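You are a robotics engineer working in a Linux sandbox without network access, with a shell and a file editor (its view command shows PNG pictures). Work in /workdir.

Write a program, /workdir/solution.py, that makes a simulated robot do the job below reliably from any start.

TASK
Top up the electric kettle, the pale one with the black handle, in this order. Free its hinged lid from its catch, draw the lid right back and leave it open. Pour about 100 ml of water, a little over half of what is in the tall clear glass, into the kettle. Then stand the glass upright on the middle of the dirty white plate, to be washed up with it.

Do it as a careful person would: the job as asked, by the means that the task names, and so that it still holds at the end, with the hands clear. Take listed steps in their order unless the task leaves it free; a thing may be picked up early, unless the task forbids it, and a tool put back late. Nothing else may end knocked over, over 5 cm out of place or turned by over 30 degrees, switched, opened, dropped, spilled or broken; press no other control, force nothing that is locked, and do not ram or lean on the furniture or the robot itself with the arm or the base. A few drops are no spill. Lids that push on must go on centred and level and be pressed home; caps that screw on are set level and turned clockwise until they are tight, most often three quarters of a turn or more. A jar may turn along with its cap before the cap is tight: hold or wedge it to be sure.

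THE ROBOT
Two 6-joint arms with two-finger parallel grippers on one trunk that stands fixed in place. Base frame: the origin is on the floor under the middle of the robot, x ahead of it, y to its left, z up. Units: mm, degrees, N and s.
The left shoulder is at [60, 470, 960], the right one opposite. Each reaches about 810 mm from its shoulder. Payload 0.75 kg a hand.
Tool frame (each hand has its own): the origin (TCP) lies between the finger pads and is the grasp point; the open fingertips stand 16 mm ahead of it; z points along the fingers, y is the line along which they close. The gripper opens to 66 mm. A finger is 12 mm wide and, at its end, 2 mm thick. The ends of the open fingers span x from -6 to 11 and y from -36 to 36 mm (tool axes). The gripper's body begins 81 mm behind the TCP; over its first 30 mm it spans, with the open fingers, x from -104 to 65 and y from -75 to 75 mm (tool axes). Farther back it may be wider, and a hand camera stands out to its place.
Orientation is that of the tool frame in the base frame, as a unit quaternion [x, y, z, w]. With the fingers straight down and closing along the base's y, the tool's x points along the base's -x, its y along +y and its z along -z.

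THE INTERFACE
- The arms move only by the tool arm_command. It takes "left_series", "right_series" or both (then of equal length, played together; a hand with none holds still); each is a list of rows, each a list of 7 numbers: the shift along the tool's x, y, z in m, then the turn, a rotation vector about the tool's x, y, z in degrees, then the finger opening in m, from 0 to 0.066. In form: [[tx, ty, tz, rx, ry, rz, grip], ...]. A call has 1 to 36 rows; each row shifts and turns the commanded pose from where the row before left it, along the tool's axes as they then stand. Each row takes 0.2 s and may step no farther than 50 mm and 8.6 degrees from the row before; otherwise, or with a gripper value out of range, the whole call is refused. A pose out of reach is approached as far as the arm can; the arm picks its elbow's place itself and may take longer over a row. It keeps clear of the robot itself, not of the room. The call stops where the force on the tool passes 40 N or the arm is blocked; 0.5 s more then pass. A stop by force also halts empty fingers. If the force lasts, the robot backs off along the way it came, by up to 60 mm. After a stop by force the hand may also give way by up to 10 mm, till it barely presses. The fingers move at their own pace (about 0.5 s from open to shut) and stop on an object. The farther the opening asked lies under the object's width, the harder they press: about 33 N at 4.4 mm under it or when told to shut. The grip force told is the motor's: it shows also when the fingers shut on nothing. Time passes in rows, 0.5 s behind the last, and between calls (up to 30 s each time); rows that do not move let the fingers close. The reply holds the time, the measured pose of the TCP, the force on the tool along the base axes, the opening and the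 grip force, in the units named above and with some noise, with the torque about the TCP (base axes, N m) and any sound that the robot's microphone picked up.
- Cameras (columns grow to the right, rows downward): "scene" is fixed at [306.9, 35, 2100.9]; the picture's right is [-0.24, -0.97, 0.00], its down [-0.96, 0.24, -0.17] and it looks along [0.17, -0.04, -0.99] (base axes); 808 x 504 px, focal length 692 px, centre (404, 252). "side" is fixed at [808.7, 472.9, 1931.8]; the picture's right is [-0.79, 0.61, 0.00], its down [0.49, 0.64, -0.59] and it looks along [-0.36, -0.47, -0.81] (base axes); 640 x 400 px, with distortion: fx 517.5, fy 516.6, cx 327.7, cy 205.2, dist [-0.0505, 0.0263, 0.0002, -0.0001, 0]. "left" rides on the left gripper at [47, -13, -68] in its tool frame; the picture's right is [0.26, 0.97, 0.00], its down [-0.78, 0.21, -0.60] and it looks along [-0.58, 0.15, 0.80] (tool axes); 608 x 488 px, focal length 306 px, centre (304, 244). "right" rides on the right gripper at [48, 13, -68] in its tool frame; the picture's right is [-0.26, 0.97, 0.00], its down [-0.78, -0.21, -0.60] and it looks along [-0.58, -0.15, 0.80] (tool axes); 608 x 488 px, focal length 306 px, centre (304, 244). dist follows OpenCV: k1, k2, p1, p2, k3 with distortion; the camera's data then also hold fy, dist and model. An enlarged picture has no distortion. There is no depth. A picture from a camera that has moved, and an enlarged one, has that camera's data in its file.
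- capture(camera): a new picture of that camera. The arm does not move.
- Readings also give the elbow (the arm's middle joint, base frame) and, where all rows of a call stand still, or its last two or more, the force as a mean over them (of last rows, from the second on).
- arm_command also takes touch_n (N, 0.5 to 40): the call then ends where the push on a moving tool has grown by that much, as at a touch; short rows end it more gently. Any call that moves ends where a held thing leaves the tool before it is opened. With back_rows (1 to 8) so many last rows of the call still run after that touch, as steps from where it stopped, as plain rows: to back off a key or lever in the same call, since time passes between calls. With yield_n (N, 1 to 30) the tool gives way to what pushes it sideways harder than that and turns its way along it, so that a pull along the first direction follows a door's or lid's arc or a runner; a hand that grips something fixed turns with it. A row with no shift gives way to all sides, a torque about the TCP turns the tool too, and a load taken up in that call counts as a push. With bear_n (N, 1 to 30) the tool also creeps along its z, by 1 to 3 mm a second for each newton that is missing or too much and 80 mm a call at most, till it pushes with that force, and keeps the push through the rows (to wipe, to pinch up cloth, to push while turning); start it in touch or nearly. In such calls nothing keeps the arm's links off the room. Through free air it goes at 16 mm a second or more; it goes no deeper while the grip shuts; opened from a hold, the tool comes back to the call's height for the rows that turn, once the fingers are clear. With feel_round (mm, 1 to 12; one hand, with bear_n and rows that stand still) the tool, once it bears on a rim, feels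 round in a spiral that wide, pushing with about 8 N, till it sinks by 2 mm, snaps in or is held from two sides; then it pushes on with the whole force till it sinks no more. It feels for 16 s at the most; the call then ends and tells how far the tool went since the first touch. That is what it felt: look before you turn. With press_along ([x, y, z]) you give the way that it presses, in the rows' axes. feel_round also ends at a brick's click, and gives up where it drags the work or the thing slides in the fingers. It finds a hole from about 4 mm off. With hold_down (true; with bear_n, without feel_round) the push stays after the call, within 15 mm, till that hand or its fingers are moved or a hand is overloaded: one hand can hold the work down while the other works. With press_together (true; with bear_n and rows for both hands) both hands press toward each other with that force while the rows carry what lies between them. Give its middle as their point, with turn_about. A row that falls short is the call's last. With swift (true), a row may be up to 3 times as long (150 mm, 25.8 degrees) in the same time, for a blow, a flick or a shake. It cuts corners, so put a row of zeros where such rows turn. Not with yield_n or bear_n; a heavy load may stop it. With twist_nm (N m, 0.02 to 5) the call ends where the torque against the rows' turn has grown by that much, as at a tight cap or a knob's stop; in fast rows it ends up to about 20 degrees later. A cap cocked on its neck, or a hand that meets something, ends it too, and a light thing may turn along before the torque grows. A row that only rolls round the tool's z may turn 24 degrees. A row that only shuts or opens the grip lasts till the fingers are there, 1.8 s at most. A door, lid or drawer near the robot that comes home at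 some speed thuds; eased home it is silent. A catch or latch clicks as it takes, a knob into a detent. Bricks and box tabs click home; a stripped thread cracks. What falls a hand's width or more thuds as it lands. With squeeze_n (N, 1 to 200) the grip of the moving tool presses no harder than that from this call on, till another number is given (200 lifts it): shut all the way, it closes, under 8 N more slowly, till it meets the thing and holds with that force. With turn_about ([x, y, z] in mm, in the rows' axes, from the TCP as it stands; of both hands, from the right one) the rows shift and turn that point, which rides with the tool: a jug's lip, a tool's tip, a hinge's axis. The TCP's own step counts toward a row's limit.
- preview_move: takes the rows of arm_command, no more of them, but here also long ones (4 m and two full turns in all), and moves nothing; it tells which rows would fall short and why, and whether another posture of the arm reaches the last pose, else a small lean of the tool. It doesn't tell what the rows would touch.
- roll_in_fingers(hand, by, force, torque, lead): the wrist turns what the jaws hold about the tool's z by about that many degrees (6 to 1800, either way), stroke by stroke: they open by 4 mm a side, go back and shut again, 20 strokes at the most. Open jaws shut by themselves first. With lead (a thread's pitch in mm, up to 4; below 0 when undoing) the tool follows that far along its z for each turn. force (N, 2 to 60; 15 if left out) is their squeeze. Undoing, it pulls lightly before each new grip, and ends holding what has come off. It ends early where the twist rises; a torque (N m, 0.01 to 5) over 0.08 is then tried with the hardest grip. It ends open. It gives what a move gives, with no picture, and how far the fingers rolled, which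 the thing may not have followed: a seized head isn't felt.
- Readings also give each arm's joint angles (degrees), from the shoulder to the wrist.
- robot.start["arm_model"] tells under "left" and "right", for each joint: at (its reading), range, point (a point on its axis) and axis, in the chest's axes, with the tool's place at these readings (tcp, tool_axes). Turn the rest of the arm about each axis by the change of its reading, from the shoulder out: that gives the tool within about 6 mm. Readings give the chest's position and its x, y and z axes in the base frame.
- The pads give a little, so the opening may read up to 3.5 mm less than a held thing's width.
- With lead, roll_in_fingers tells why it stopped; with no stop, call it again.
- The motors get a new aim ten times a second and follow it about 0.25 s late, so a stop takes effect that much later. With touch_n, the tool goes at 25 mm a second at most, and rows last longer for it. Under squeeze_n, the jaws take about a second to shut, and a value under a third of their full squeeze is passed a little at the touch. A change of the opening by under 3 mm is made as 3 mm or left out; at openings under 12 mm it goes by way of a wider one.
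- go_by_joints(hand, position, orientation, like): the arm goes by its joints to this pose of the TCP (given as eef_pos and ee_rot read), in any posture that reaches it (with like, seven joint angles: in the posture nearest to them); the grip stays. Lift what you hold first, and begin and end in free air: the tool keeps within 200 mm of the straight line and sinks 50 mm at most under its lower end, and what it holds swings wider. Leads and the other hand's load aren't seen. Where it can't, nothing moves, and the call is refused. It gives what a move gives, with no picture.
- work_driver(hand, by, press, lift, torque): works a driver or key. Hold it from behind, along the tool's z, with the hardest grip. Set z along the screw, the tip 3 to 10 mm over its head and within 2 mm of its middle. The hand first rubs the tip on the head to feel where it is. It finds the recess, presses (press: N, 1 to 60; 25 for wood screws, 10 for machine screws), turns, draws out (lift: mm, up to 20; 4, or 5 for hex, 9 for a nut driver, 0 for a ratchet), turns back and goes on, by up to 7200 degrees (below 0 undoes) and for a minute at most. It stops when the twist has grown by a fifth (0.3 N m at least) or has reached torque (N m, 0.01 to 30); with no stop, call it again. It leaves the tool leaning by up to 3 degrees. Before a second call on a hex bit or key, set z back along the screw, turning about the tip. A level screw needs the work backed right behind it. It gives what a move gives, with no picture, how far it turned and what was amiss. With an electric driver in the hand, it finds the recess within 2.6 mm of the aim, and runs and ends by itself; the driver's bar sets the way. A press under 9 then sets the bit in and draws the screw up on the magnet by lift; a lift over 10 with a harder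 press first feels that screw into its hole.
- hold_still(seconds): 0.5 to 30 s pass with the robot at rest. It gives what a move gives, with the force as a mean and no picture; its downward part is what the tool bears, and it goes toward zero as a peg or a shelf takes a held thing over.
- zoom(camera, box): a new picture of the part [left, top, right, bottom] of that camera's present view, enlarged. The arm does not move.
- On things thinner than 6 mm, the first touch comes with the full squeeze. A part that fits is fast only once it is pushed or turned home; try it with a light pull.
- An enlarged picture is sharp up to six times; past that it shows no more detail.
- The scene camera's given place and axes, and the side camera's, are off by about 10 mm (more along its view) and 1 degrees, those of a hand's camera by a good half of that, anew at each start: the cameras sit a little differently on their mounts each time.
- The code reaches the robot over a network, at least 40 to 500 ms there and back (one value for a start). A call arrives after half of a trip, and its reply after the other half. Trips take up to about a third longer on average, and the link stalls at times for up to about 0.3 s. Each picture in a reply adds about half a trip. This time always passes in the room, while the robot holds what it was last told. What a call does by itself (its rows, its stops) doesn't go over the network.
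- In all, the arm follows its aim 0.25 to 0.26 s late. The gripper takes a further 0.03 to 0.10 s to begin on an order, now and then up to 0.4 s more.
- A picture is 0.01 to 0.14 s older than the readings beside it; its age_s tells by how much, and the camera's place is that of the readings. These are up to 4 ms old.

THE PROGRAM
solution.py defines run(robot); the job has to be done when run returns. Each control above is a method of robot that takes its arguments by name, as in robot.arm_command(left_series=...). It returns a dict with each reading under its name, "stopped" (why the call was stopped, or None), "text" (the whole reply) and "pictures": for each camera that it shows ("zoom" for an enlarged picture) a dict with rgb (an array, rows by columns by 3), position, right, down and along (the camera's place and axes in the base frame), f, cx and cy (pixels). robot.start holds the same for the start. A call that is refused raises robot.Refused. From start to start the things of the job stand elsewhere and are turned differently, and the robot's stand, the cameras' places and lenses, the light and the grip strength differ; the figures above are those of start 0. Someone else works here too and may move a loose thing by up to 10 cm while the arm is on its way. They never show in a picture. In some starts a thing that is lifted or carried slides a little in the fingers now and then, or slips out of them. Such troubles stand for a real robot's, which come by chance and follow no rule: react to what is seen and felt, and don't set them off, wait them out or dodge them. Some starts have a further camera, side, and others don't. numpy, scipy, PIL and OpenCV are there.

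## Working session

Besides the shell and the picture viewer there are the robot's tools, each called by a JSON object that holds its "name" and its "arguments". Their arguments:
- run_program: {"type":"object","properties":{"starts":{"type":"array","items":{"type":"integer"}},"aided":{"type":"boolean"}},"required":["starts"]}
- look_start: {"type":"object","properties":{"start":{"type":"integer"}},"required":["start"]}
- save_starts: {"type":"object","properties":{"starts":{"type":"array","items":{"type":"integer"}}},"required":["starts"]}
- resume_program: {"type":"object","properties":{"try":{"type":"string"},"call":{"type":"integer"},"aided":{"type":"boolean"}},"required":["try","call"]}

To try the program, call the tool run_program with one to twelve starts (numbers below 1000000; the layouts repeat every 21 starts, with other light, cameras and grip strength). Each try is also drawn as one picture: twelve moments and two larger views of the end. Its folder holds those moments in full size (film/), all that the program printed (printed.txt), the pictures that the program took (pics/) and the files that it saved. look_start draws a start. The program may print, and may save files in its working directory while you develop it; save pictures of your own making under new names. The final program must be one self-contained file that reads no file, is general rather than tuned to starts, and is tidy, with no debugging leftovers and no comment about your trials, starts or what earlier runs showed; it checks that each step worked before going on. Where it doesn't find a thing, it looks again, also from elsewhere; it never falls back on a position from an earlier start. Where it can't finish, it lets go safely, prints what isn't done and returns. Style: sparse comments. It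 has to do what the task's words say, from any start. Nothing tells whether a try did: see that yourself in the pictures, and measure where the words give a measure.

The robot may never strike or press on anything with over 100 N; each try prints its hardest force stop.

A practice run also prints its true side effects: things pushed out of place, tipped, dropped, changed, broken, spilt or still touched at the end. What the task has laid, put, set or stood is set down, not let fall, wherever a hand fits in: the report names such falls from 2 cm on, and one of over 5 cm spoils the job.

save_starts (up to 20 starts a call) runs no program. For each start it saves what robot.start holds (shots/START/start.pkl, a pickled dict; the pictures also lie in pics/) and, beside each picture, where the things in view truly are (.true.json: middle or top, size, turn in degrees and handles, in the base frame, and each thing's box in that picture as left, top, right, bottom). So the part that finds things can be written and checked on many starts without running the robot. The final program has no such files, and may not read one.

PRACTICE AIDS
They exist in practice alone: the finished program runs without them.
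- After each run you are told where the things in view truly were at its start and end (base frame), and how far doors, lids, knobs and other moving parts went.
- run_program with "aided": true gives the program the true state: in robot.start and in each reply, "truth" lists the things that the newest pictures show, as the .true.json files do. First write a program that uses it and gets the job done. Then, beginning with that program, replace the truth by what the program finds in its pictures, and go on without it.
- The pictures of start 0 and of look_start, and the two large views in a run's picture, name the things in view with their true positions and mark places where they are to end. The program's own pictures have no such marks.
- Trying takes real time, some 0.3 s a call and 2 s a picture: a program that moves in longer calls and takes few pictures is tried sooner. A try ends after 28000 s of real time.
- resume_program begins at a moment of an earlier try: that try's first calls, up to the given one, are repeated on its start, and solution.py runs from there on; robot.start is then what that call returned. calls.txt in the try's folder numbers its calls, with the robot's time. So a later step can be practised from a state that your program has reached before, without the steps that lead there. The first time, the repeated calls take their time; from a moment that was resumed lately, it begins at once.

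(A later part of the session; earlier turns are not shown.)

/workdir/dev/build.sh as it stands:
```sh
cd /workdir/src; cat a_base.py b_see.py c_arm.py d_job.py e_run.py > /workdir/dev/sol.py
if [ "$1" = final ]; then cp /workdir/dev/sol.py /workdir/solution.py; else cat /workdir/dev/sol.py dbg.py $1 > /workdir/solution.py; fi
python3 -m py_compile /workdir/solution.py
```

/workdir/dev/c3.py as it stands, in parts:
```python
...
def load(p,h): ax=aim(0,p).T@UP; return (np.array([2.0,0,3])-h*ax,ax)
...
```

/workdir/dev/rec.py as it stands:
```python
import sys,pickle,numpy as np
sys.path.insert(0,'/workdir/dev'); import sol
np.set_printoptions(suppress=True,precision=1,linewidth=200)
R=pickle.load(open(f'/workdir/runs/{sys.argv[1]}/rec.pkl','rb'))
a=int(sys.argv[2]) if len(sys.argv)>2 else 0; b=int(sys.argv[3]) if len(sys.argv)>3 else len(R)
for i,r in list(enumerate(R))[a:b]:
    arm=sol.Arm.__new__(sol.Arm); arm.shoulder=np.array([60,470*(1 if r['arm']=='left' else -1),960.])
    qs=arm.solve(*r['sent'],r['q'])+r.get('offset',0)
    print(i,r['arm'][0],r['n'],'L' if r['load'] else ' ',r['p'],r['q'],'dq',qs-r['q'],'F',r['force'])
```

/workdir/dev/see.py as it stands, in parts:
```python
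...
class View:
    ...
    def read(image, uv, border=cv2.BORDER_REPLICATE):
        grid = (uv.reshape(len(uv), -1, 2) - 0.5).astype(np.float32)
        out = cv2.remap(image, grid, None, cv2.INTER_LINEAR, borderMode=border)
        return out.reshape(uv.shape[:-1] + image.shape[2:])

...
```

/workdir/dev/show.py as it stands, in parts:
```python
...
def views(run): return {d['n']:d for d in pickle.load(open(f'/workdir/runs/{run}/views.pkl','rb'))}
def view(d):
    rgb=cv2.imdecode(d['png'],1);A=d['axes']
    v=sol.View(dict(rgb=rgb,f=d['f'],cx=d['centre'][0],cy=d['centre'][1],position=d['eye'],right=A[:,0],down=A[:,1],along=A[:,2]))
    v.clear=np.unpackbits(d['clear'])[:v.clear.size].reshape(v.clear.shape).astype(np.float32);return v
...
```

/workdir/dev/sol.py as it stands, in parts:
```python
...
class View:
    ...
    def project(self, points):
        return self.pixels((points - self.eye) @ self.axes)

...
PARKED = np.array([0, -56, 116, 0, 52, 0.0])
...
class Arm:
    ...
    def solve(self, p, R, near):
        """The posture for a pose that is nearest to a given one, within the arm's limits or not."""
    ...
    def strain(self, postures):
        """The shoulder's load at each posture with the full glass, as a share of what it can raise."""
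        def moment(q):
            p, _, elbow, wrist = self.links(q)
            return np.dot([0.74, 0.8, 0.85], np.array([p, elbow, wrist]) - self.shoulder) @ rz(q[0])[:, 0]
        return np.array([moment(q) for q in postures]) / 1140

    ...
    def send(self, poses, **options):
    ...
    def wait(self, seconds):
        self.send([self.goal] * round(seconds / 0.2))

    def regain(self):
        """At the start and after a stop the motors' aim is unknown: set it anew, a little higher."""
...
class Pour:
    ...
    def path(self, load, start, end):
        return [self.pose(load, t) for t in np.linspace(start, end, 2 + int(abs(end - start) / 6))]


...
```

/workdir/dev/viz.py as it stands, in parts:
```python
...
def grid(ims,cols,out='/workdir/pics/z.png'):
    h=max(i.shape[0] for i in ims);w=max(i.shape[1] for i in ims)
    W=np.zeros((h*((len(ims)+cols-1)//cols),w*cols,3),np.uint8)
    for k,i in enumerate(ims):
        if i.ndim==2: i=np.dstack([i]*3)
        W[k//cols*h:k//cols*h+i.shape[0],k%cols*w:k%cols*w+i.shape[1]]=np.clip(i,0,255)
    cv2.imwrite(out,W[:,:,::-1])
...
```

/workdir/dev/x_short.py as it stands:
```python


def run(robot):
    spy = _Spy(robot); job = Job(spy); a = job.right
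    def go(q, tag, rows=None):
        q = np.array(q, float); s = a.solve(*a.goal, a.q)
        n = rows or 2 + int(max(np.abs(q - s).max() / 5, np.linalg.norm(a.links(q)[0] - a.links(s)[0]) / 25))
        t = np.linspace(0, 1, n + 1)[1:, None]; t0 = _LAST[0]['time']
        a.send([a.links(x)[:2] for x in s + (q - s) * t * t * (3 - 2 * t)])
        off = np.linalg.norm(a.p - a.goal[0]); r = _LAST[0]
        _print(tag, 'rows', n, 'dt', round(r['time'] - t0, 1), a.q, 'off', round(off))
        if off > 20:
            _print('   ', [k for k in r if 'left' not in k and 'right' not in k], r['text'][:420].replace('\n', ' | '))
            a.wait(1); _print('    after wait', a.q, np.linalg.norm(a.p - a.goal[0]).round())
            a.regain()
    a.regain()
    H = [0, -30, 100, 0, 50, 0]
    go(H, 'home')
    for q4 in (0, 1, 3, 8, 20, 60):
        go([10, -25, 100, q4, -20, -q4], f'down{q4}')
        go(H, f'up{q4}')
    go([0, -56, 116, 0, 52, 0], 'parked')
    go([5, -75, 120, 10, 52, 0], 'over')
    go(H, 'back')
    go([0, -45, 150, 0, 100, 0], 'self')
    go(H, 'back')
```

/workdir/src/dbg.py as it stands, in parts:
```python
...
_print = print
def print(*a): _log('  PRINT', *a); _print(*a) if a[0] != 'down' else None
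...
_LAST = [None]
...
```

{"name": "run_program", "arguments": {"starts": [42], "aided": true}}

```text
start 42: the program ran to its end; ended at 86 s after 24 calls; force stops 0; side effects: none; picture: runs/023_start42/film.png
truly, at the start (base frame, mm): kettle lid middle [582.0, 210.0, 1109.0], turned to -0.0 degrees (shut 0.0, open 82.0); tall glass middle [626.0, -21.0, 985.0], turned -46.0 degrees; electric kettle middle [588.0, 182.0, 1008.0], turned -76.0 degrees; plate top [558.0, -247.0, 916.0], turned -84.0 degrees; dinner plate middle [558.0, -247.0, 922.0], turned -84.0 degrees
truly, at the end (base frame, mm): kettle lid middle [582.0, 210.0, 1109.0], turned to -0.0 degrees (shut 0.0, open 82.0); tall glass middle [626.0, -21.0, 985.0], turned -46.0 degrees; electric kettle middle [588.0, 182.0, 1008.0], turned -76.0 degrees; plate top [558.0, -247.0, 916.0], turned -84.0 degrees; dinner plate middle [558.0, -247.0, 922.0], turned -84.0 degrees
truly, parts that move: kettle lid turns from 0 (shut) to 82 (open) degrees: -0 at the start, -0 to -0 on the way, -0 at the end
home rows 14 dt 3.5 [  0.1 -30.2 100.   -0.5  50.6   0.2] off 3
down0 rows 15 dt 3.7 [ 10.1 -24.8 100.4   1.  -19.3  -1. ] off 8
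up0 rows 16 dt 3.8 [  0.1 -30.1 100.3  -0.1  49.8   0. ] off 1
down1 rows 15 dt 3.7 [ 10.1 -24.9 100.4   1.1 -19.2  -1.2] off 7
up1 rows 16 dt 3.8 [  0.1 -30.2 100.3  -0.2  50.   -0.1] off 2
down3 rows 15 dt 3.7 [ 10.  -25.  100.4   2.6 -19.5  -2.7] off 5
up3 rows 16 dt 3.9 [ -0.6 -29.9 100.3   0.8  50.2  -0.7] off 4
down8 rows 15 dt 3.6 [ 10.  -24.8 100.4   8.3 -19.3  -8.5] off 7
up8 rows 16 dt 3.9 [ -0.2 -30.3 100.3   0.3  50.3  -0.3] off 3
down20 rows 15 dt 3.7 [ 10.  -25.  100.4  20.5 -19.2 -20.5] off 6
up20 rows 16 dt 3.8 [  0.  -30.2 100.3   0.1  49.7  -0.2] off 1
down60 rows 15 dt 3.7 [ 10.  -25.  100.5  59.4 -19.8 -59.5] off 4
up60 rows 16 dt 3.9 [ -0.1 -30.  100.3   0.3  49.6  -0.5] off 1
parked rows 7 dt 2.1 [  0.3 -55.8 115.9  -0.7  52.1   0.4] off 1
over rows 6 dt 2.0 [  5.3 -75.2 119.9   9.4  52.1   0.1] off 2
back rows 44 dt 10.8 [126.9 -77.9 106.2 175.3  79.3 -41.8] off 380
    ['stopped', 'text', 'time', 'chest position', 'chest axes', 'truth', 'pictures'] time: 64.5 | left_eef_pos: [300.0, 470.1, 1158.3] | left_ee_rot: [-0.002, 1.0, 0.0, -0.004] | left_force: [0.4, 0.0, 0.2] | left_wrist_torque: [0.02, -0.01, -0.01] | left_opening: 66.0 | left_grip_force: 0.1 | left_joint angles: [0.0, -19.3, 0.0, 90.8, 0.0, 109.0, 0.1] | left_elbow: [17.1, 469.9, 1263.0] | right_eef_pos: [223.6, -714.2, 1470.4] | right_ee_rot: [-0.075, -0.425, 0.68, -0.592] | right_force: [-4.7, 1.5, -5.7] | right_wrist_tor
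    after wait [127.  -78.  106.1 175.3  79.3 -41.6] 380.0
self rows 25 dt 7.2 [ -3.1 -45.  147.4   0.7  94.   -3.7] off 31
    ['stopped', 'text', 'time', 'chest position', 'chest axes', 'truth', 'pictures'] time: 78.7 | left_eef_pos: [300.0, 470.1, 1158.3] | left_ee_rot: [-0.002, 1.0, 0.0, -0.004] | left_force: [0.2, 0.1, 0.5] | left_wrist_torque: [0.02, -0.01, 0.02] | left_opening: 66.0 | left_grip_force: 0.1 | left_joint angles: [0.0, -19.3, 0.0, 90.8, 0.0, 109.0, 0.1] | left_elbow: [17.1, 469.9, 1263.0] | right_eef_pos: [126.5, -471.0, 958.2] | right_ee_rot: [-0.004, 0.99, 0.015, -0.142] | right_force: [9.9, -2.8, 3.6] | right_wrist_torque:
    after wait [ -3.  -45.  147.5   0.7  94.1  -3.6] 31.0
back rows 18 dt 4.2 [  0.  -30.1 100.1   0.   50.6   0. ] off 3
```

```bash
cd /workdir; python3 - <<'E'
s=open('/workdir/dev/x_short.py').read()
i=s.index("            _print('   ', [k"); j=s.index("            a.wait(1)")
s=s[:i]+"            _print('   ', [l for l in r['text'].split('\\n') if not l.startswith(('left_', 'right_', 'chest', 'time'))])\n"+s[j:]
i=s.index("    for q4 in")
s=s[:i]+'''    go([0, -45, 150, 0, 100, 0], 'self')
    go(H, 'back')
    go([38.5, 7.3, 117.8, 1, -19.4, -0.8], 'low')
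    go(PARKED, 'parked')
    go(H, 'back')
    a.send([(a.goal[0] + [20 * k, 0, 8 * k], a.goal[1]) for k in range(1, 26)])
    _print('far', a.q, a.p - a.goal[0], [l for l in _LAST[0]['text'].split('\\n') if not l.startswith(('left_', 'right_', 'chest', 'time'))])
    a.send([(a.goal[0] - [20 * k, 0, 8 * k], a.goal[1]) for k in range(1, 26)])
    _print('near', a.q, a.p - a.goal[0])
    a.regain()
    go([0, -56, 116, 0, 52, 0], 'parked')
    go([5, -75, 120, 10, 52, 0], 'over')
    go(H, 'back')
    r = robot.preview_move(right_series=[[0, 0, 0.04, 0, 0, 0, 0.066]] * 12)
    _print({k: v for k, v in r.items() if k != 'truth'})
'''
open('/workdir/dev/x_short.py','w').write(s)
E
sh dev/build.sh /workdir/dev/x_short.py
```

```text
(no output)
```

{"name": "run_program", "arguments": {"starts": [42], "aided": true}}

```text
start 42: the program ran to its end; ended at 47 s after 18 calls; force stops 0; side effects: none; picture: runs/024_start42/film.png
truly, at the start (base frame, mm): kettle lid middle [582.0, 210.0, 1109.0], turned to -0.0 degrees (shut 0.0, open 82.0); tall glass middle [626.0, -21.0, 985.0], turned -46.0 degrees; electric kettle middle [588.0, 182.0, 1008.0], turned -76.0 degrees; plate top [558.0, -247.0, 916.0], turned -84.0 degrees; dinner plate middle [558.0, -247.0, 922.0], turned -84.0 degrees
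truly, at the end (base frame, mm): kettle lid middle [582.0, 210.0, 1109.0], turned to -0.0 degrees (shut 0.0, open 82.0); tall glass middle [626.0, -21.0, 985.0], turned -46.0 degrees; electric kettle middle [588.0, 182.0, 1008.0], turned -76.0 degrees; plate top [558.0, -247.0, 916.0], turned -84.0 degrees; dinner plate middle [558.0, -247.0, 922.0], turned -84.0 degrees
truly, parts that move: kettle lid turns from 0 (shut) to 82 (open) degrees: -0 at the start, -0 to -0 on the way, -0 at the end; kettle switch turns from 0 (shut) to 14 (open) degrees: -0 at the start, -0 to -0 on the way, -0 at the end; cutlery drawer slides from 0 (shut) to 420 (open) mm: 0 at the start, 0 to 0 on the way, 0 at the end
home rows 14 dt 3.5 [  0.1 -30.1 100.   -0.4  50.7   0.2] off 3
self rows 19 dt 4.1 [ -0.5 -44.5 146.6  -0.1  96.5  -0.3] off 27
    ["right hand out of reach, approached as far as the arm can: row 17 (row 17: the arm would meet the robot's body; short by 15.0 mm and 3.0 degrees)", "right joints allow a turn about the tool's z of: [0.0, -30.0]"]
    after wait [ -0.5 -44.5 146.7  -0.1  96.5  -0.3] 27.0
back rows 18 dt 4.2 [  0.4 -29.7 100.   -0.5  50.4   0.3] off 3
low rows 18 dt 4.3 [ 38.5   7.2 117.7   1.  -18.6  -1. ] off 1
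parked rows 19 dt 4.7 [  0.1 -55.9 116.1  -0.1  52.   -0.2] off 1
back rows 7 dt 2.1 [  0.2 -30.1 100.6  -0.3  50.1   0.3] off 4
far [-0.1 36.8 12.1 -0.1 70.7  0. ] [-229.9   -1.1 -188.8] ["right joints allow a turn about the tool's z of: [170.0, -170.0]"]
near [  0.2 -30.2 100.1  -0.7  50.2   0.4] [-1.6 -0.8 -0.2]
parked rows 7 dt 2.1 [ -1.2 -55.8 115.7   1.   52.5  -1.1] off 2
over rows 6 dt 1.2 [ -4.9 -63.1 117.7  11.9  52.8  -7. ] off 70
    ["right hand out of reach, approached as far as the arm can: row 3 (row 3: the arm can't take that pose from this posture; short by 10.0 mm and 2.0 degrees)", "right joints allow a turn about the tool's z of: [220.0, -190.0]"]
    after wait [ -5.2 -63.1 117.8  12.3  52.8  -7.2] 70.0
back rows 8 dt 2.3 [ -0.1 -30.1 100.1   0.3  50.5  -0.3] off 2
{'stopped': None, 'text': 'right hand would fall short: row 12 (row 12: the arm is stretched; short by 23.0 mm and 0.0 degrees; no clear posture reaches the last pose from here)', 'right hand would fall short': 'row 12 (row 12: the arm is stretched; short by 23.0 mm and 0.0 degrees; no clear posture reaches the last pose from here)', 'pictures': {}}
```

```bash
cd /workdir; sed -n '/#79 held/,$p' runs/022_start42/log.txt | grep -v "level\|settle\|find_body\| look \|set_grip" | cut -c1-170 | tail -48; python3 dev/rec.py 022_start42 | tail -16
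```

```text
pick_up left
  -> travel ('right', ([ -2.8, -56.2, 116.4,   3.4,  51.6,  -3.2]), ([-0.5, -1.7, -1.3]))
see_glass left
  -> travel ('left', ([-40.4,   8.2,  77.7,  -0.2,  53.2,  -0. ]), ([-2.2,  1.1,  1.8]))
  #85 glass_outline [591.1  23.  914.8   0.    0.    0. ] sharp 0.23 err [-2.9  3.   4.8] tilt 0
grasp left 18 [587.6  42.7 914.8]
  -> travel ('left', ([ -51.8,   18.9,  105.2,  123.2,   31.2, -134.9]), ([-0.1, -0.9,  2.5]))
  -> follow ('left', ([ -51.8,   19.1,  105. ,  123.3,   31.2, -134.9]), ([ 0.2, -1.2,  1.5]))
  #87 glass_outline [586.1  23.9 912.2   0.    0.    0. ] sharp 0.22 err [-7.9  3.9  2.2] tilt 0
  -> follow ('left', ([ -49.8,   27.3,   95.3,  122.5,   29.9, -133.2]), ([-0.1,  0.8,  3.4]))
  #89 glass_outline [586.8  23.9 911.3   0.    0.    0. ] sharp 0.17 err [-7.2  3.9  1.3] tilt 0
  -> follow ('left', ([ -48.4,   32.9,   86.2,  117.8,   27.9, -127.7]), ([0.4, 0. , 3.6]))
  #91 glass_outline [589.1  22.8 909.8   0.    0.    0. ] sharp 0.13 err [-4.9  2.8 -0.2] tilt 0
  -> follow ('left', ([ -48.3,   33.8,   85.1,  117.5,   27.6, -127.3]), ([-0.5, -0.1,  3. ]))
  -> follow ('left', ([ -47. ,   39.2,   75.1,  109. ,   25.4, -117.6]), ([-0.2,  0.6,  2.7]))
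  #93 held_outline [590.7  21.9 915.3  -0.5  -0.2   0. ] sharp 0.14 err [-3.5  2.5  5.3] tilt 0
  -> see_load [(([-1.1,  0.1,  3.2]), ([-55.5,   0.1, -14.4]), 61.2)]
  -> follow ('left', ([ -46.2,   36.6,   79.8,  113. ,   25.8, -122.2]), ([-0.7, -2.8,  0. ]))
  -> follow ('left', ([ -46.1,   36.1,   76.9,   98.3,   24.6, -106.3]), ([  2.8,  -0.8, -40.4]))
  #96 held_outline [586.7  42.6 923.9   1.7   2.6   0. ] sharp 0.13 err [-2.9  2.4  6.8] tilt 3
  -> see_load [(([-2. ,  0.3,  3.1]), ([-55.5,   0.3, -14.3]), 61.2)]
line_up left
  likeness 0.99
carry left
  STOPPED stopped in row 2 (left hand): the force on the tool passed its limit at 40 N (the readings are from after the stop); the commanded pose is now the measured one
  TROUBLE in follow the left arm was stopped: stopped in row 2 (left hand): the force on the tool passed its limit at 40 N (the readings are from after the stop); the com
  TROUBLE in carry the left arm was stopped: stopped in row 2 (left hand): the force on the tool passed its limit at 40 N (the readings are from after the stop); the comm
  TROUBLE in line_up the left arm was stopped: stopped in row 2 (left hand): the force on the tool passed its limit at 40 N (the readings are from after the stop); the co
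  TROUBLE in top_up the left arm was stopped: stopped in row 2 (left hand): the force on the tool passed its limit at 40 N (the readings are from after the stop); the com
let_go
  -> regain ('left', ([ -46.2,   35.7,   76.8,   93.2,   24.1, -101.4]), ([-0.1,  0. , -9.8]))
set_down left [590.1 -20.  910. ]
carry left
  STOPPED stopped in row 7 (left hand): the force on the tool passed its limit at 40 N (the readings are from after the stop); the commanded pose is now the measured one
  TROUBLE in follow the left arm was stopped: stopped in row 7 (left hand): the force on the tool passed its limit at 40 N (the readings are from after the stop); the com
  TROUBLE in carry the left arm was stopped: stopped in row 7 (left hand): the force on the tool passed its limit at 40 N (the readings are from after the stop); the comm
  TROUBLE in set_down the left arm was stopped: stopped in row 7 (left hand): the force on the tool passed its limit at 40 N (the readings are from after the stop); the c
  TROUBLE in let_go the left arm was stopped: stopped in row 7 (left hand): the force on the tool passed its limit at 40 N (the readings are from after the stop); the com
let_go
  -> regain ('left', ([-46.3,  35.2,  72.7,  82. ,  24.6, -88.6]), ([  0.2,   0.4, -10.2]))
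set_down left [590.1 -20.  910. ]
carry left
  STOPPED stopped in row 5 (left hand): the force on the tool passed its limit at 40 N (the readings are from after the stop); the commanded pose is now the measured one
  TROUBLE in follow the left arm was stopped: stopped in row 5 (left hand): the force on the tool passed its limit at 40 N (the readings are from after the stop); the com
  TROUBLE in carry the left arm was stopped: stopped in row 5 (left hand): the force on the tool passed its limit at 40 N (the readings are from after the stop); the comm
  TROUBLE in set_down the left arm was stopped: stopped in row 5 (left hand): the force on the tool passed its limit at 40 N (the readings are from after the stop); the c
  TROUBLE in let_go the left arm was stopped: stopped in row 5 (left hand): the force on the tool passed its limit at 40 N (the readings are from after the stop); the com
  PRINT Not done: pouring the water, standing the glass on the plate (the left arm was stopped: stopped in row 7 (left hand): the force on the tool passed its limit at 40
156 l 1   [ 484.9   71.2 1007.2] [ -51.8   19.1  105.   123.3   31.3 -134.9] dq [-0.1 -0.5 -0.2  0.7  0.3 -0.3] F [-8.5, 11.1, 3.7]
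157 l 5   [523.5  52.5 990.3] [ -49.8   27.3   95.3  122.5   29.9 -133.2] dq [ 0.1 -0.3 -0.7  0.2  0.2 -0.1] F [-11.7, 13.4, 2.8]
158 l 1   [523.8  52.3 990.5] [ -49.8   27.3   95.2  122.5   29.9 -133.2] dq [ 0.1 -0.3 -0.6  0.2  0.2 -0.1] F [-12.0, 12.4, 2.2]
159 l 4   [553.7  38.3 985.5] [ -48.4   32.9   86.2  117.8   27.9 -127.7] dq [ 0.  -0.4 -0.4  0.5  0.2 -0.2] F [-13.1, 13.2, 1.6]
160 l 1   [554.   38.1 985.6] [ -48.4   33.    86.1  117.8   27.8 -127.7] dq [ 0.  -0.5 -0.3  0.5  0.3 -0.2] F [-13.3, 13.6, 2.8]
161 l 3   [556.9  36.2 983.5] [ -48.3   33.8   85.1  117.5   27.6 -127.3] dq [ 0.1 -0.5 -0.5  0.2  0.2  0.1] F [-14.2, 13.5, 2.1]
162 l 1   [557.3  35.9 981.5] [ -48.3   34.    85.1  117.7   27.6 -127.5] dq [ 0.1 -0.5 -0.5  0.   0.2  0.3] F [-11.1, 11.2, 4.1]
163 l 7   [586.6  24.3 983.1] [ -47.    39.2   75.1  109.    25.4 -117.6] dq [ 0.1 -0.5 -0.6  0.8  0.2 -0.6] F [-15.9, 13.6, 2.4]
164 l 3   [587.1  23.6 983. ] [ -47.    39.3   74.9  108.8   25.3 -117.2] dq [ 0.1 -0.6 -0.4  1.   0.3 -1. ] F [-13.4, 12.1, 3.4]
165 l 1 L [587.4  23.6 983. ] [ -47.    39.3   74.8  108.4   25.2 -116.9] dq [ 0.1 -1.1 -0.6  1.4  0.4 -1.3] F [-11.8, 9.9, -0.3]
166 l 7 L [582.8  40.6 983.5] [ -46.2   36.6   79.8  113.    25.8 -122.2] dq [ 0.1 -3.8  0.2  0.4  0.7  0. ] F [15.5, -16.5, -10.1]
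167 l 7 L [586.2  42.5 990. ] [ -46.1   36.1   76.9   98.3   24.6 -106.3] dq [ 0.  -7.  -0.8  1.4 -0.  -0.8] F [17.7, -17.9, -25.4]
168 l 1 L [586.3  41.6 990.9] [ -46.1   36.1   76.9   98.4   24.4 -106.3] dq [ 0.  -7.  -0.8  1.3  0.2 -0.8] F [18.2, -21.1, -24.9]
169 l 43 L [583.8  42.9 986.7] [ -46.1   35.9   77.7   98.6   24.2 -106.9] dq [-0.  -0.1  0.2  0.2  0.  -0.3] F [-9.8, 10.6, -1.2]
170 l 16 L [ 587.4   38.2 1009.7] [-46.3  35.4  73.4  85.6  24.5 -92.2] dq [-0.  -0.2  0.2  0.5 -0.  -0.5] F [2.8, -5.3, 0.3]
171 l 22 L [579.5  42.  993.7] [ -46.7   35.    77.6   94.9   25.  -103.4] dq [ 0.  -0.1  0.2  0.3 -0.  -0.4] F [-12.0, 11.0, -1.0]
```

```bash
cd /workdir; cat > dev/lifts.py <<'E'
import sys,pickle,glob,numpy as np
sys.path.insert(0,'/workdir/dev'); import sol
np.set_printoptions(suppress=True,precision=1,linewidth=200)
for run in sorted(sum((glob.glob(f'/workdir/runs/{p}*') for p in sys.argv[1:]),[])):
    R=pickle.load(open(run+'/rec.pkl','rb'))
    for i in range(1,len(R)):
        a,b=R[i-1],R[i]
        if a['arm']!=b['arm'] or not b['load']: continue
        arm=sol.Arm.__new__(sol.Arm); arm.shoulder=np.array([60,470*(1 if b['arm']=='left' else -1),960.])
        qs=arm.solve(*b['sent'],b['q'])+b['offset']; qa=arm.solve(*a['sent'],a['q'])+a['offset']
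        s=arm.strain([a['q'],b['q']])
        if qs[1]<qa[1]-.5 and s.max()>.93: print(run[-11:],i,b['arm'][0],'strain',(s*100),'q',b['q'][1:3],'dq2 %.1f'%(qs[1]-b['q'][1]),'F',b['force'])
E
python3 dev/lifts.py 021 022
```

```text
/021_start4 50 l strain [104.2 104.2] q [44.8 64.5] dq2 -1.3 F [-3.2, 7.8, -1.2]
/021_start4 51 l strain [104.2  95.7] q [35.7 81. ] dq2 -3.7 F [9.1, -20.7, -8.1]
/021_start4 52 l strain [95.7 94.6] q [32.1 78.4] dq2 -3.9 F [0.2, -1.9, -13.8]
/021_start4 54 l strain [94.7 30.3] q [-32.3 122.5] dq2 -0.1 F [3.5, -10.9, -2.4]
/021_start4 75 l strain [100. 100.] q [40.1 73.1] dq2 -1.4 F [-4.9, 6.7, -0.3]
/021_start4 76 l strain [100.   96.3] q [36.3 80. ] dq2 -3.6 F [8.0, -20.2, -9.0]
/021_start4 77 l strain [96.3 95.6] q [33.1 76.8] dq2 -4.1 F [1.0, -2.5, -13.9]
/021_start4 79 l strain [95.6 31.7] q [-31.7 118.4] dq2 -0.2 F [-0.2, 6.6, -5.4]
/021_start4 100 l strain [99.6 99.6] q [39.7 73.8] dq2 -1.1 F [-9.3, 17.5, -1.1]
/021_start4 101 l strain [99.6 96.4] q [36.4 79.7] dq2 -3.8 F [9.4, -21.3, -8.5]
/021_start4 102 l strain [96.4 95.2] q [32.7 77.6] dq2 -3.9 F [0.2, -2.2, -13.7]
/021_start4 104 l strain [95.2 72.8] q [13.9 97.6] dq2 -0.9 F [-15.9, 2.4, -6.3]
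/021_start5 40 l strain [107.9 108. ] q [49.6 55.2] dq2 -1.2 F [-1.5, -0.3, 0.2]
/021_start5 41 l strain [108.  96.] q [36.  80.6] dq2 -3.7 F [17.3, -18.4, -8.4]
/021_start5 42 l strain [96. 95.] q [32.5 77.9] dq2 -4.0 F [-0.6, -0.4, -14.0]
/021_start5 44 l strain [95.  83.1] q [25.4 79.3] dq2 -3.6 F [0.8, 1.3, -14.4]
022_start42 63 r strain [102.6 102.6] q [41.7 70.3] dq2 -1.1 F [-20.2, -16.0, -2.3]
022_start42 64 r strain [102.6  95.8] q [34.7 82.8] dq2 -3.6 F [20.0, 14.6, -7.2]
022_start42 65 r strain [95.8 95. ] q [31.5 80.3] dq2 -4.3 F [-2.0, -1.2, -16.2]
022_start42 92 r strain [104.  104.1] q [43.4 67.2] dq2 -1.2 F [-11.3, -10.3, -1.2]
022_start42 93 r strain [104.1  95.5] q [34.5 83.6] dq2 -3.6 F [19.4, 14.9, -7.9]
022_start42 94 r strain [95.5 94.4] q [30.9 81.2] dq2 -3.9 F [-0.4, -0.9, -16.2]
022_start42 139 r strain [104.7 104.7] q [44.2 66. ] dq2 -1.3 F [-18.5, -14.3, -2.6]
022_start42 140 r strain [104.7  96.1] q [35.2 82.6] dq2 -3.7 F [20.7, 14.6, -7.5]
022_start42 141 r strain [96.1 95.1] q [31.6 80. ] dq2 -4.0 F [0.2, -0.6, -15.3]
022_start42 165 l strain [99.2 99.2] q [39.3 74.8] dq2 -1.1 F [-11.8, 9.9, -0.3]
022_start42 166 l strain [99.2 96.5] q [36.6 79.8] dq2 -3.8 F [15.5, -16.5, -10.1]
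022_start42 167 l strain [96.5 96.9] q [36.1 76.9] dq2 -7.0 F [17.7, -17.9, -25.4]
022_start42 170 l strain [96.6 97.3] q [35.4 73.4] dq2 -0.2 F [2.8, -5.3, 0.3]
022_start48 87 l strain [103.3 103.3] q [43.3 65.9] dq2 -1.5 F [-11.0, 10.6, -0.7]
022_start48 88 l strain [103.3  96.4] q [36.  79.2] dq2 -3.9 F [14.6, -17.1, -8.9]
022_start48 89 l strain [96.4 95.7] q [33.  76.1] dq2 -4.5 F [0.8, -1.9, -13.8]
022_start48 91 l strain [95.7 66.5] q [  4.7 105.5] dq2 -3.4 F [12.1, -13.9, -5.8]
022_start52 138 r strain [106.4 106.4] q [47.4 59.3] dq2 -1.0 F [-17.1, -15.8, 0.7]
022_start52 139 r strain [106.4  96.1] q [36.1 80.3] dq2 -3.5 F [17.5, 15.8, -9.9]
022_start52 140 r strain [96.1 95.1] q [32.5 77.6] dq2 -3.7 F [1.8, 0.9, -13.6]
022_start52 142 r strain [95.  34.6] q [-20.5 144.9] dq2 0.0 F [0.7, -1.4, 4.3]
022_start55 93 l strain [101.7 101.8] q [44.2 65.6] dq2 -0.9 F [-15.0, 17.7, -0.4]
022_start55 94 l strain [101.8  96.7] q [38.7 75.9] dq2 -3.8 F [16.7, -19.0, -8.0]
022_start55 95 l strain [96.7 95.7] q [35.4 73.4] dq2 -4.1 F [1.1, -1.4, -15.1]
022_start55 97 l strain [95.7 87.1] q [28.5 67.5] dq2 -0.1 F [-22.9, -0.3, -8.3]
022_start56 63 r strain [103.7 103.8] q [42.8 67.5] dq2 -1.1 F [-17.3, -12.0, -3.3]
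022_start56 64 r strain [103.8  96.5] q [35.2 81.5] dq2 -3.7 F [19.9, 15.7, -6.6]
022_start56 65 r strain [96.5 95.6] q [31.9 78.7] dq2 -4.1 F [-1.4, -0.7, -14.6]
022_start56 67 r strain [95.6 94.8] q [29.6 76.4] dq2 -4.0 F [0.2, 0.2, -15.4]
022_start56 87 r strain [96.4 96.4] q [35.2 81.7] dq2 -1.2 F [-13.7, -11.7, -2.5]
022_start56 88 r strain [96.4 95.4] q [31.7 79.1] dq2 -4.0 F [-1.0, 0.0, -15.9]
022_start56 90 r strain [95.4 94.6] q [30.9 80.4] dq2 -4.0 F [19.2, 16.6, -7.6]
022_start56 110 l strain [96.1 96.2] q [35.1 82.3] dq2 -1.3 F [-13.1, 11.3, -2.8]
022_start56 111 l strain [96.2 95.3] q [31.8 79.6] dq2 -4.3 F [1.6, -0.5, -15.6]
022_start56 136 l strain [96.1 96.2] q [35.1 82.4] dq2 -1.4 F [-11.7, 9.7, -3.1]
022_start56 137 l strain [96.2 95.3] q [31.8 79.6] dq2 -4.4 F [0.9, -1.1, -16.5]
022_start56 163 l strain [95.9 96. ] q [35.  82.7] dq2 -1.5 F [-13.2, 12.9, -1.8]
022_start56 164 l strain [96.  95.1] q [31.6 80. ] dq2 -4.5 F [1.4, 0.4, -15.4]
022_start56 166 l strain [95.1 85.5] q [26.7 71. ] dq2 -0.4 F [-20.9, -5.7, -9.4]
022_start56 214 r strain [94.4 94.5] q [33.4 85.1] dq2 -1.1 F [-13.3, -14.0, -2.9]
022_start56 215 r strain [94.5 93.4] q [29.6 82.1] dq2 -3.7 F [-0.3, -1.6, -14.2]
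022_start56 217 r strain [93.4 60.1] q [ -0.2 122.7] dq2 -2.6 F [15.5, 8.0, -6.6]
```

```bash
cd /workdir/dev; cat show.py | head -30; python3 - <<'E'
import sys; sys.path.insert(0,'/workdir/dev')
import show,sol,cv2,numpy as np
from viz import *
ims=[]
for run,wall in (('022_start42',1198),('022_start52',1000),('022_start56',1100)):
    V=show.views(run); d=[d for d in (V.values() if isinstance(V,dict) else V) if d['name']=='plate_outline' and d['f']<400][0]
    v=show.view(d); im=v.rgb.copy()
    for off,c in ((750,(255,0,0)),(700,(255,255,0)),(650,(0,255,0))):
        for y in range(-600,200,25):
            u=v.project(np.array([wall-off,y,910.])); cv2.circle(im,(int(u[0]),int(u[1])),2,c,-1)
    ims.append(im)
grid(ims,3)
E
```

```text
import sys,pickle,numpy as np,cv2
sys.path.insert(0,'/workdir/dev')
import sol
from viz import grid,gam
def views(run): return {d['n']:d for d in pickle.load(open(f'/workdir/runs/{run}/views.pkl','rb'))}
def view(d):
    rgb=cv2.imdecode(d['png'],1);A=d['axes']
    v=sol.View(dict(rgb=rgb,f=d['f'],cx=d['centre'][0],cy=d['centre'][1],position=d['eye'],right=A[:,0],down=A[:,1],along=A[:,2]))
    v.clear=np.unpackbits(d['clear'])[:v.clear.size].reshape(v.clear.shape).astype(np.float32);return v
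def overlay(v,name,pose,s=1,label=''):
    im=cv2.resize(gam(v.rgb,.75),None,fx=s,fy=s,interpolation=cv2.INTER_CUBIC)
    if name!='look':
        uv,w=sol.drawn(v,getattr(sol,name),np.array(pose)[None])
        for st,ww in zip(uv[0],w[0]):
            if ww>0:
                for u in st[::3]:
                    if np.abs(u).max()<1e4: cv2.circle(im,(int(u[0]*s),int(u[1]*s)),1,(0,255,0),-1)
    if v.axes[2,1]>0: im=im[::-1,::-1].copy()
    cv2.putText(im,label,(4,16),0,.55,(255,255,0),2);return im
if __name__=='__main__':
    ims=[];s=1;cols=3
    for a in sys.argv[1:]:
        if a.startswith('s='): s=float(a[2:])
        elif a.startswith('c='): cols=int(a[2:])
        elif 'start' in a: V=views(a);run=a
        else: d=V[int(a)];ims.append(overlay(view(d),d['name'],d['pose'],s,f"{run[4:]} #{a}"))
    grid(ims,cols)
```

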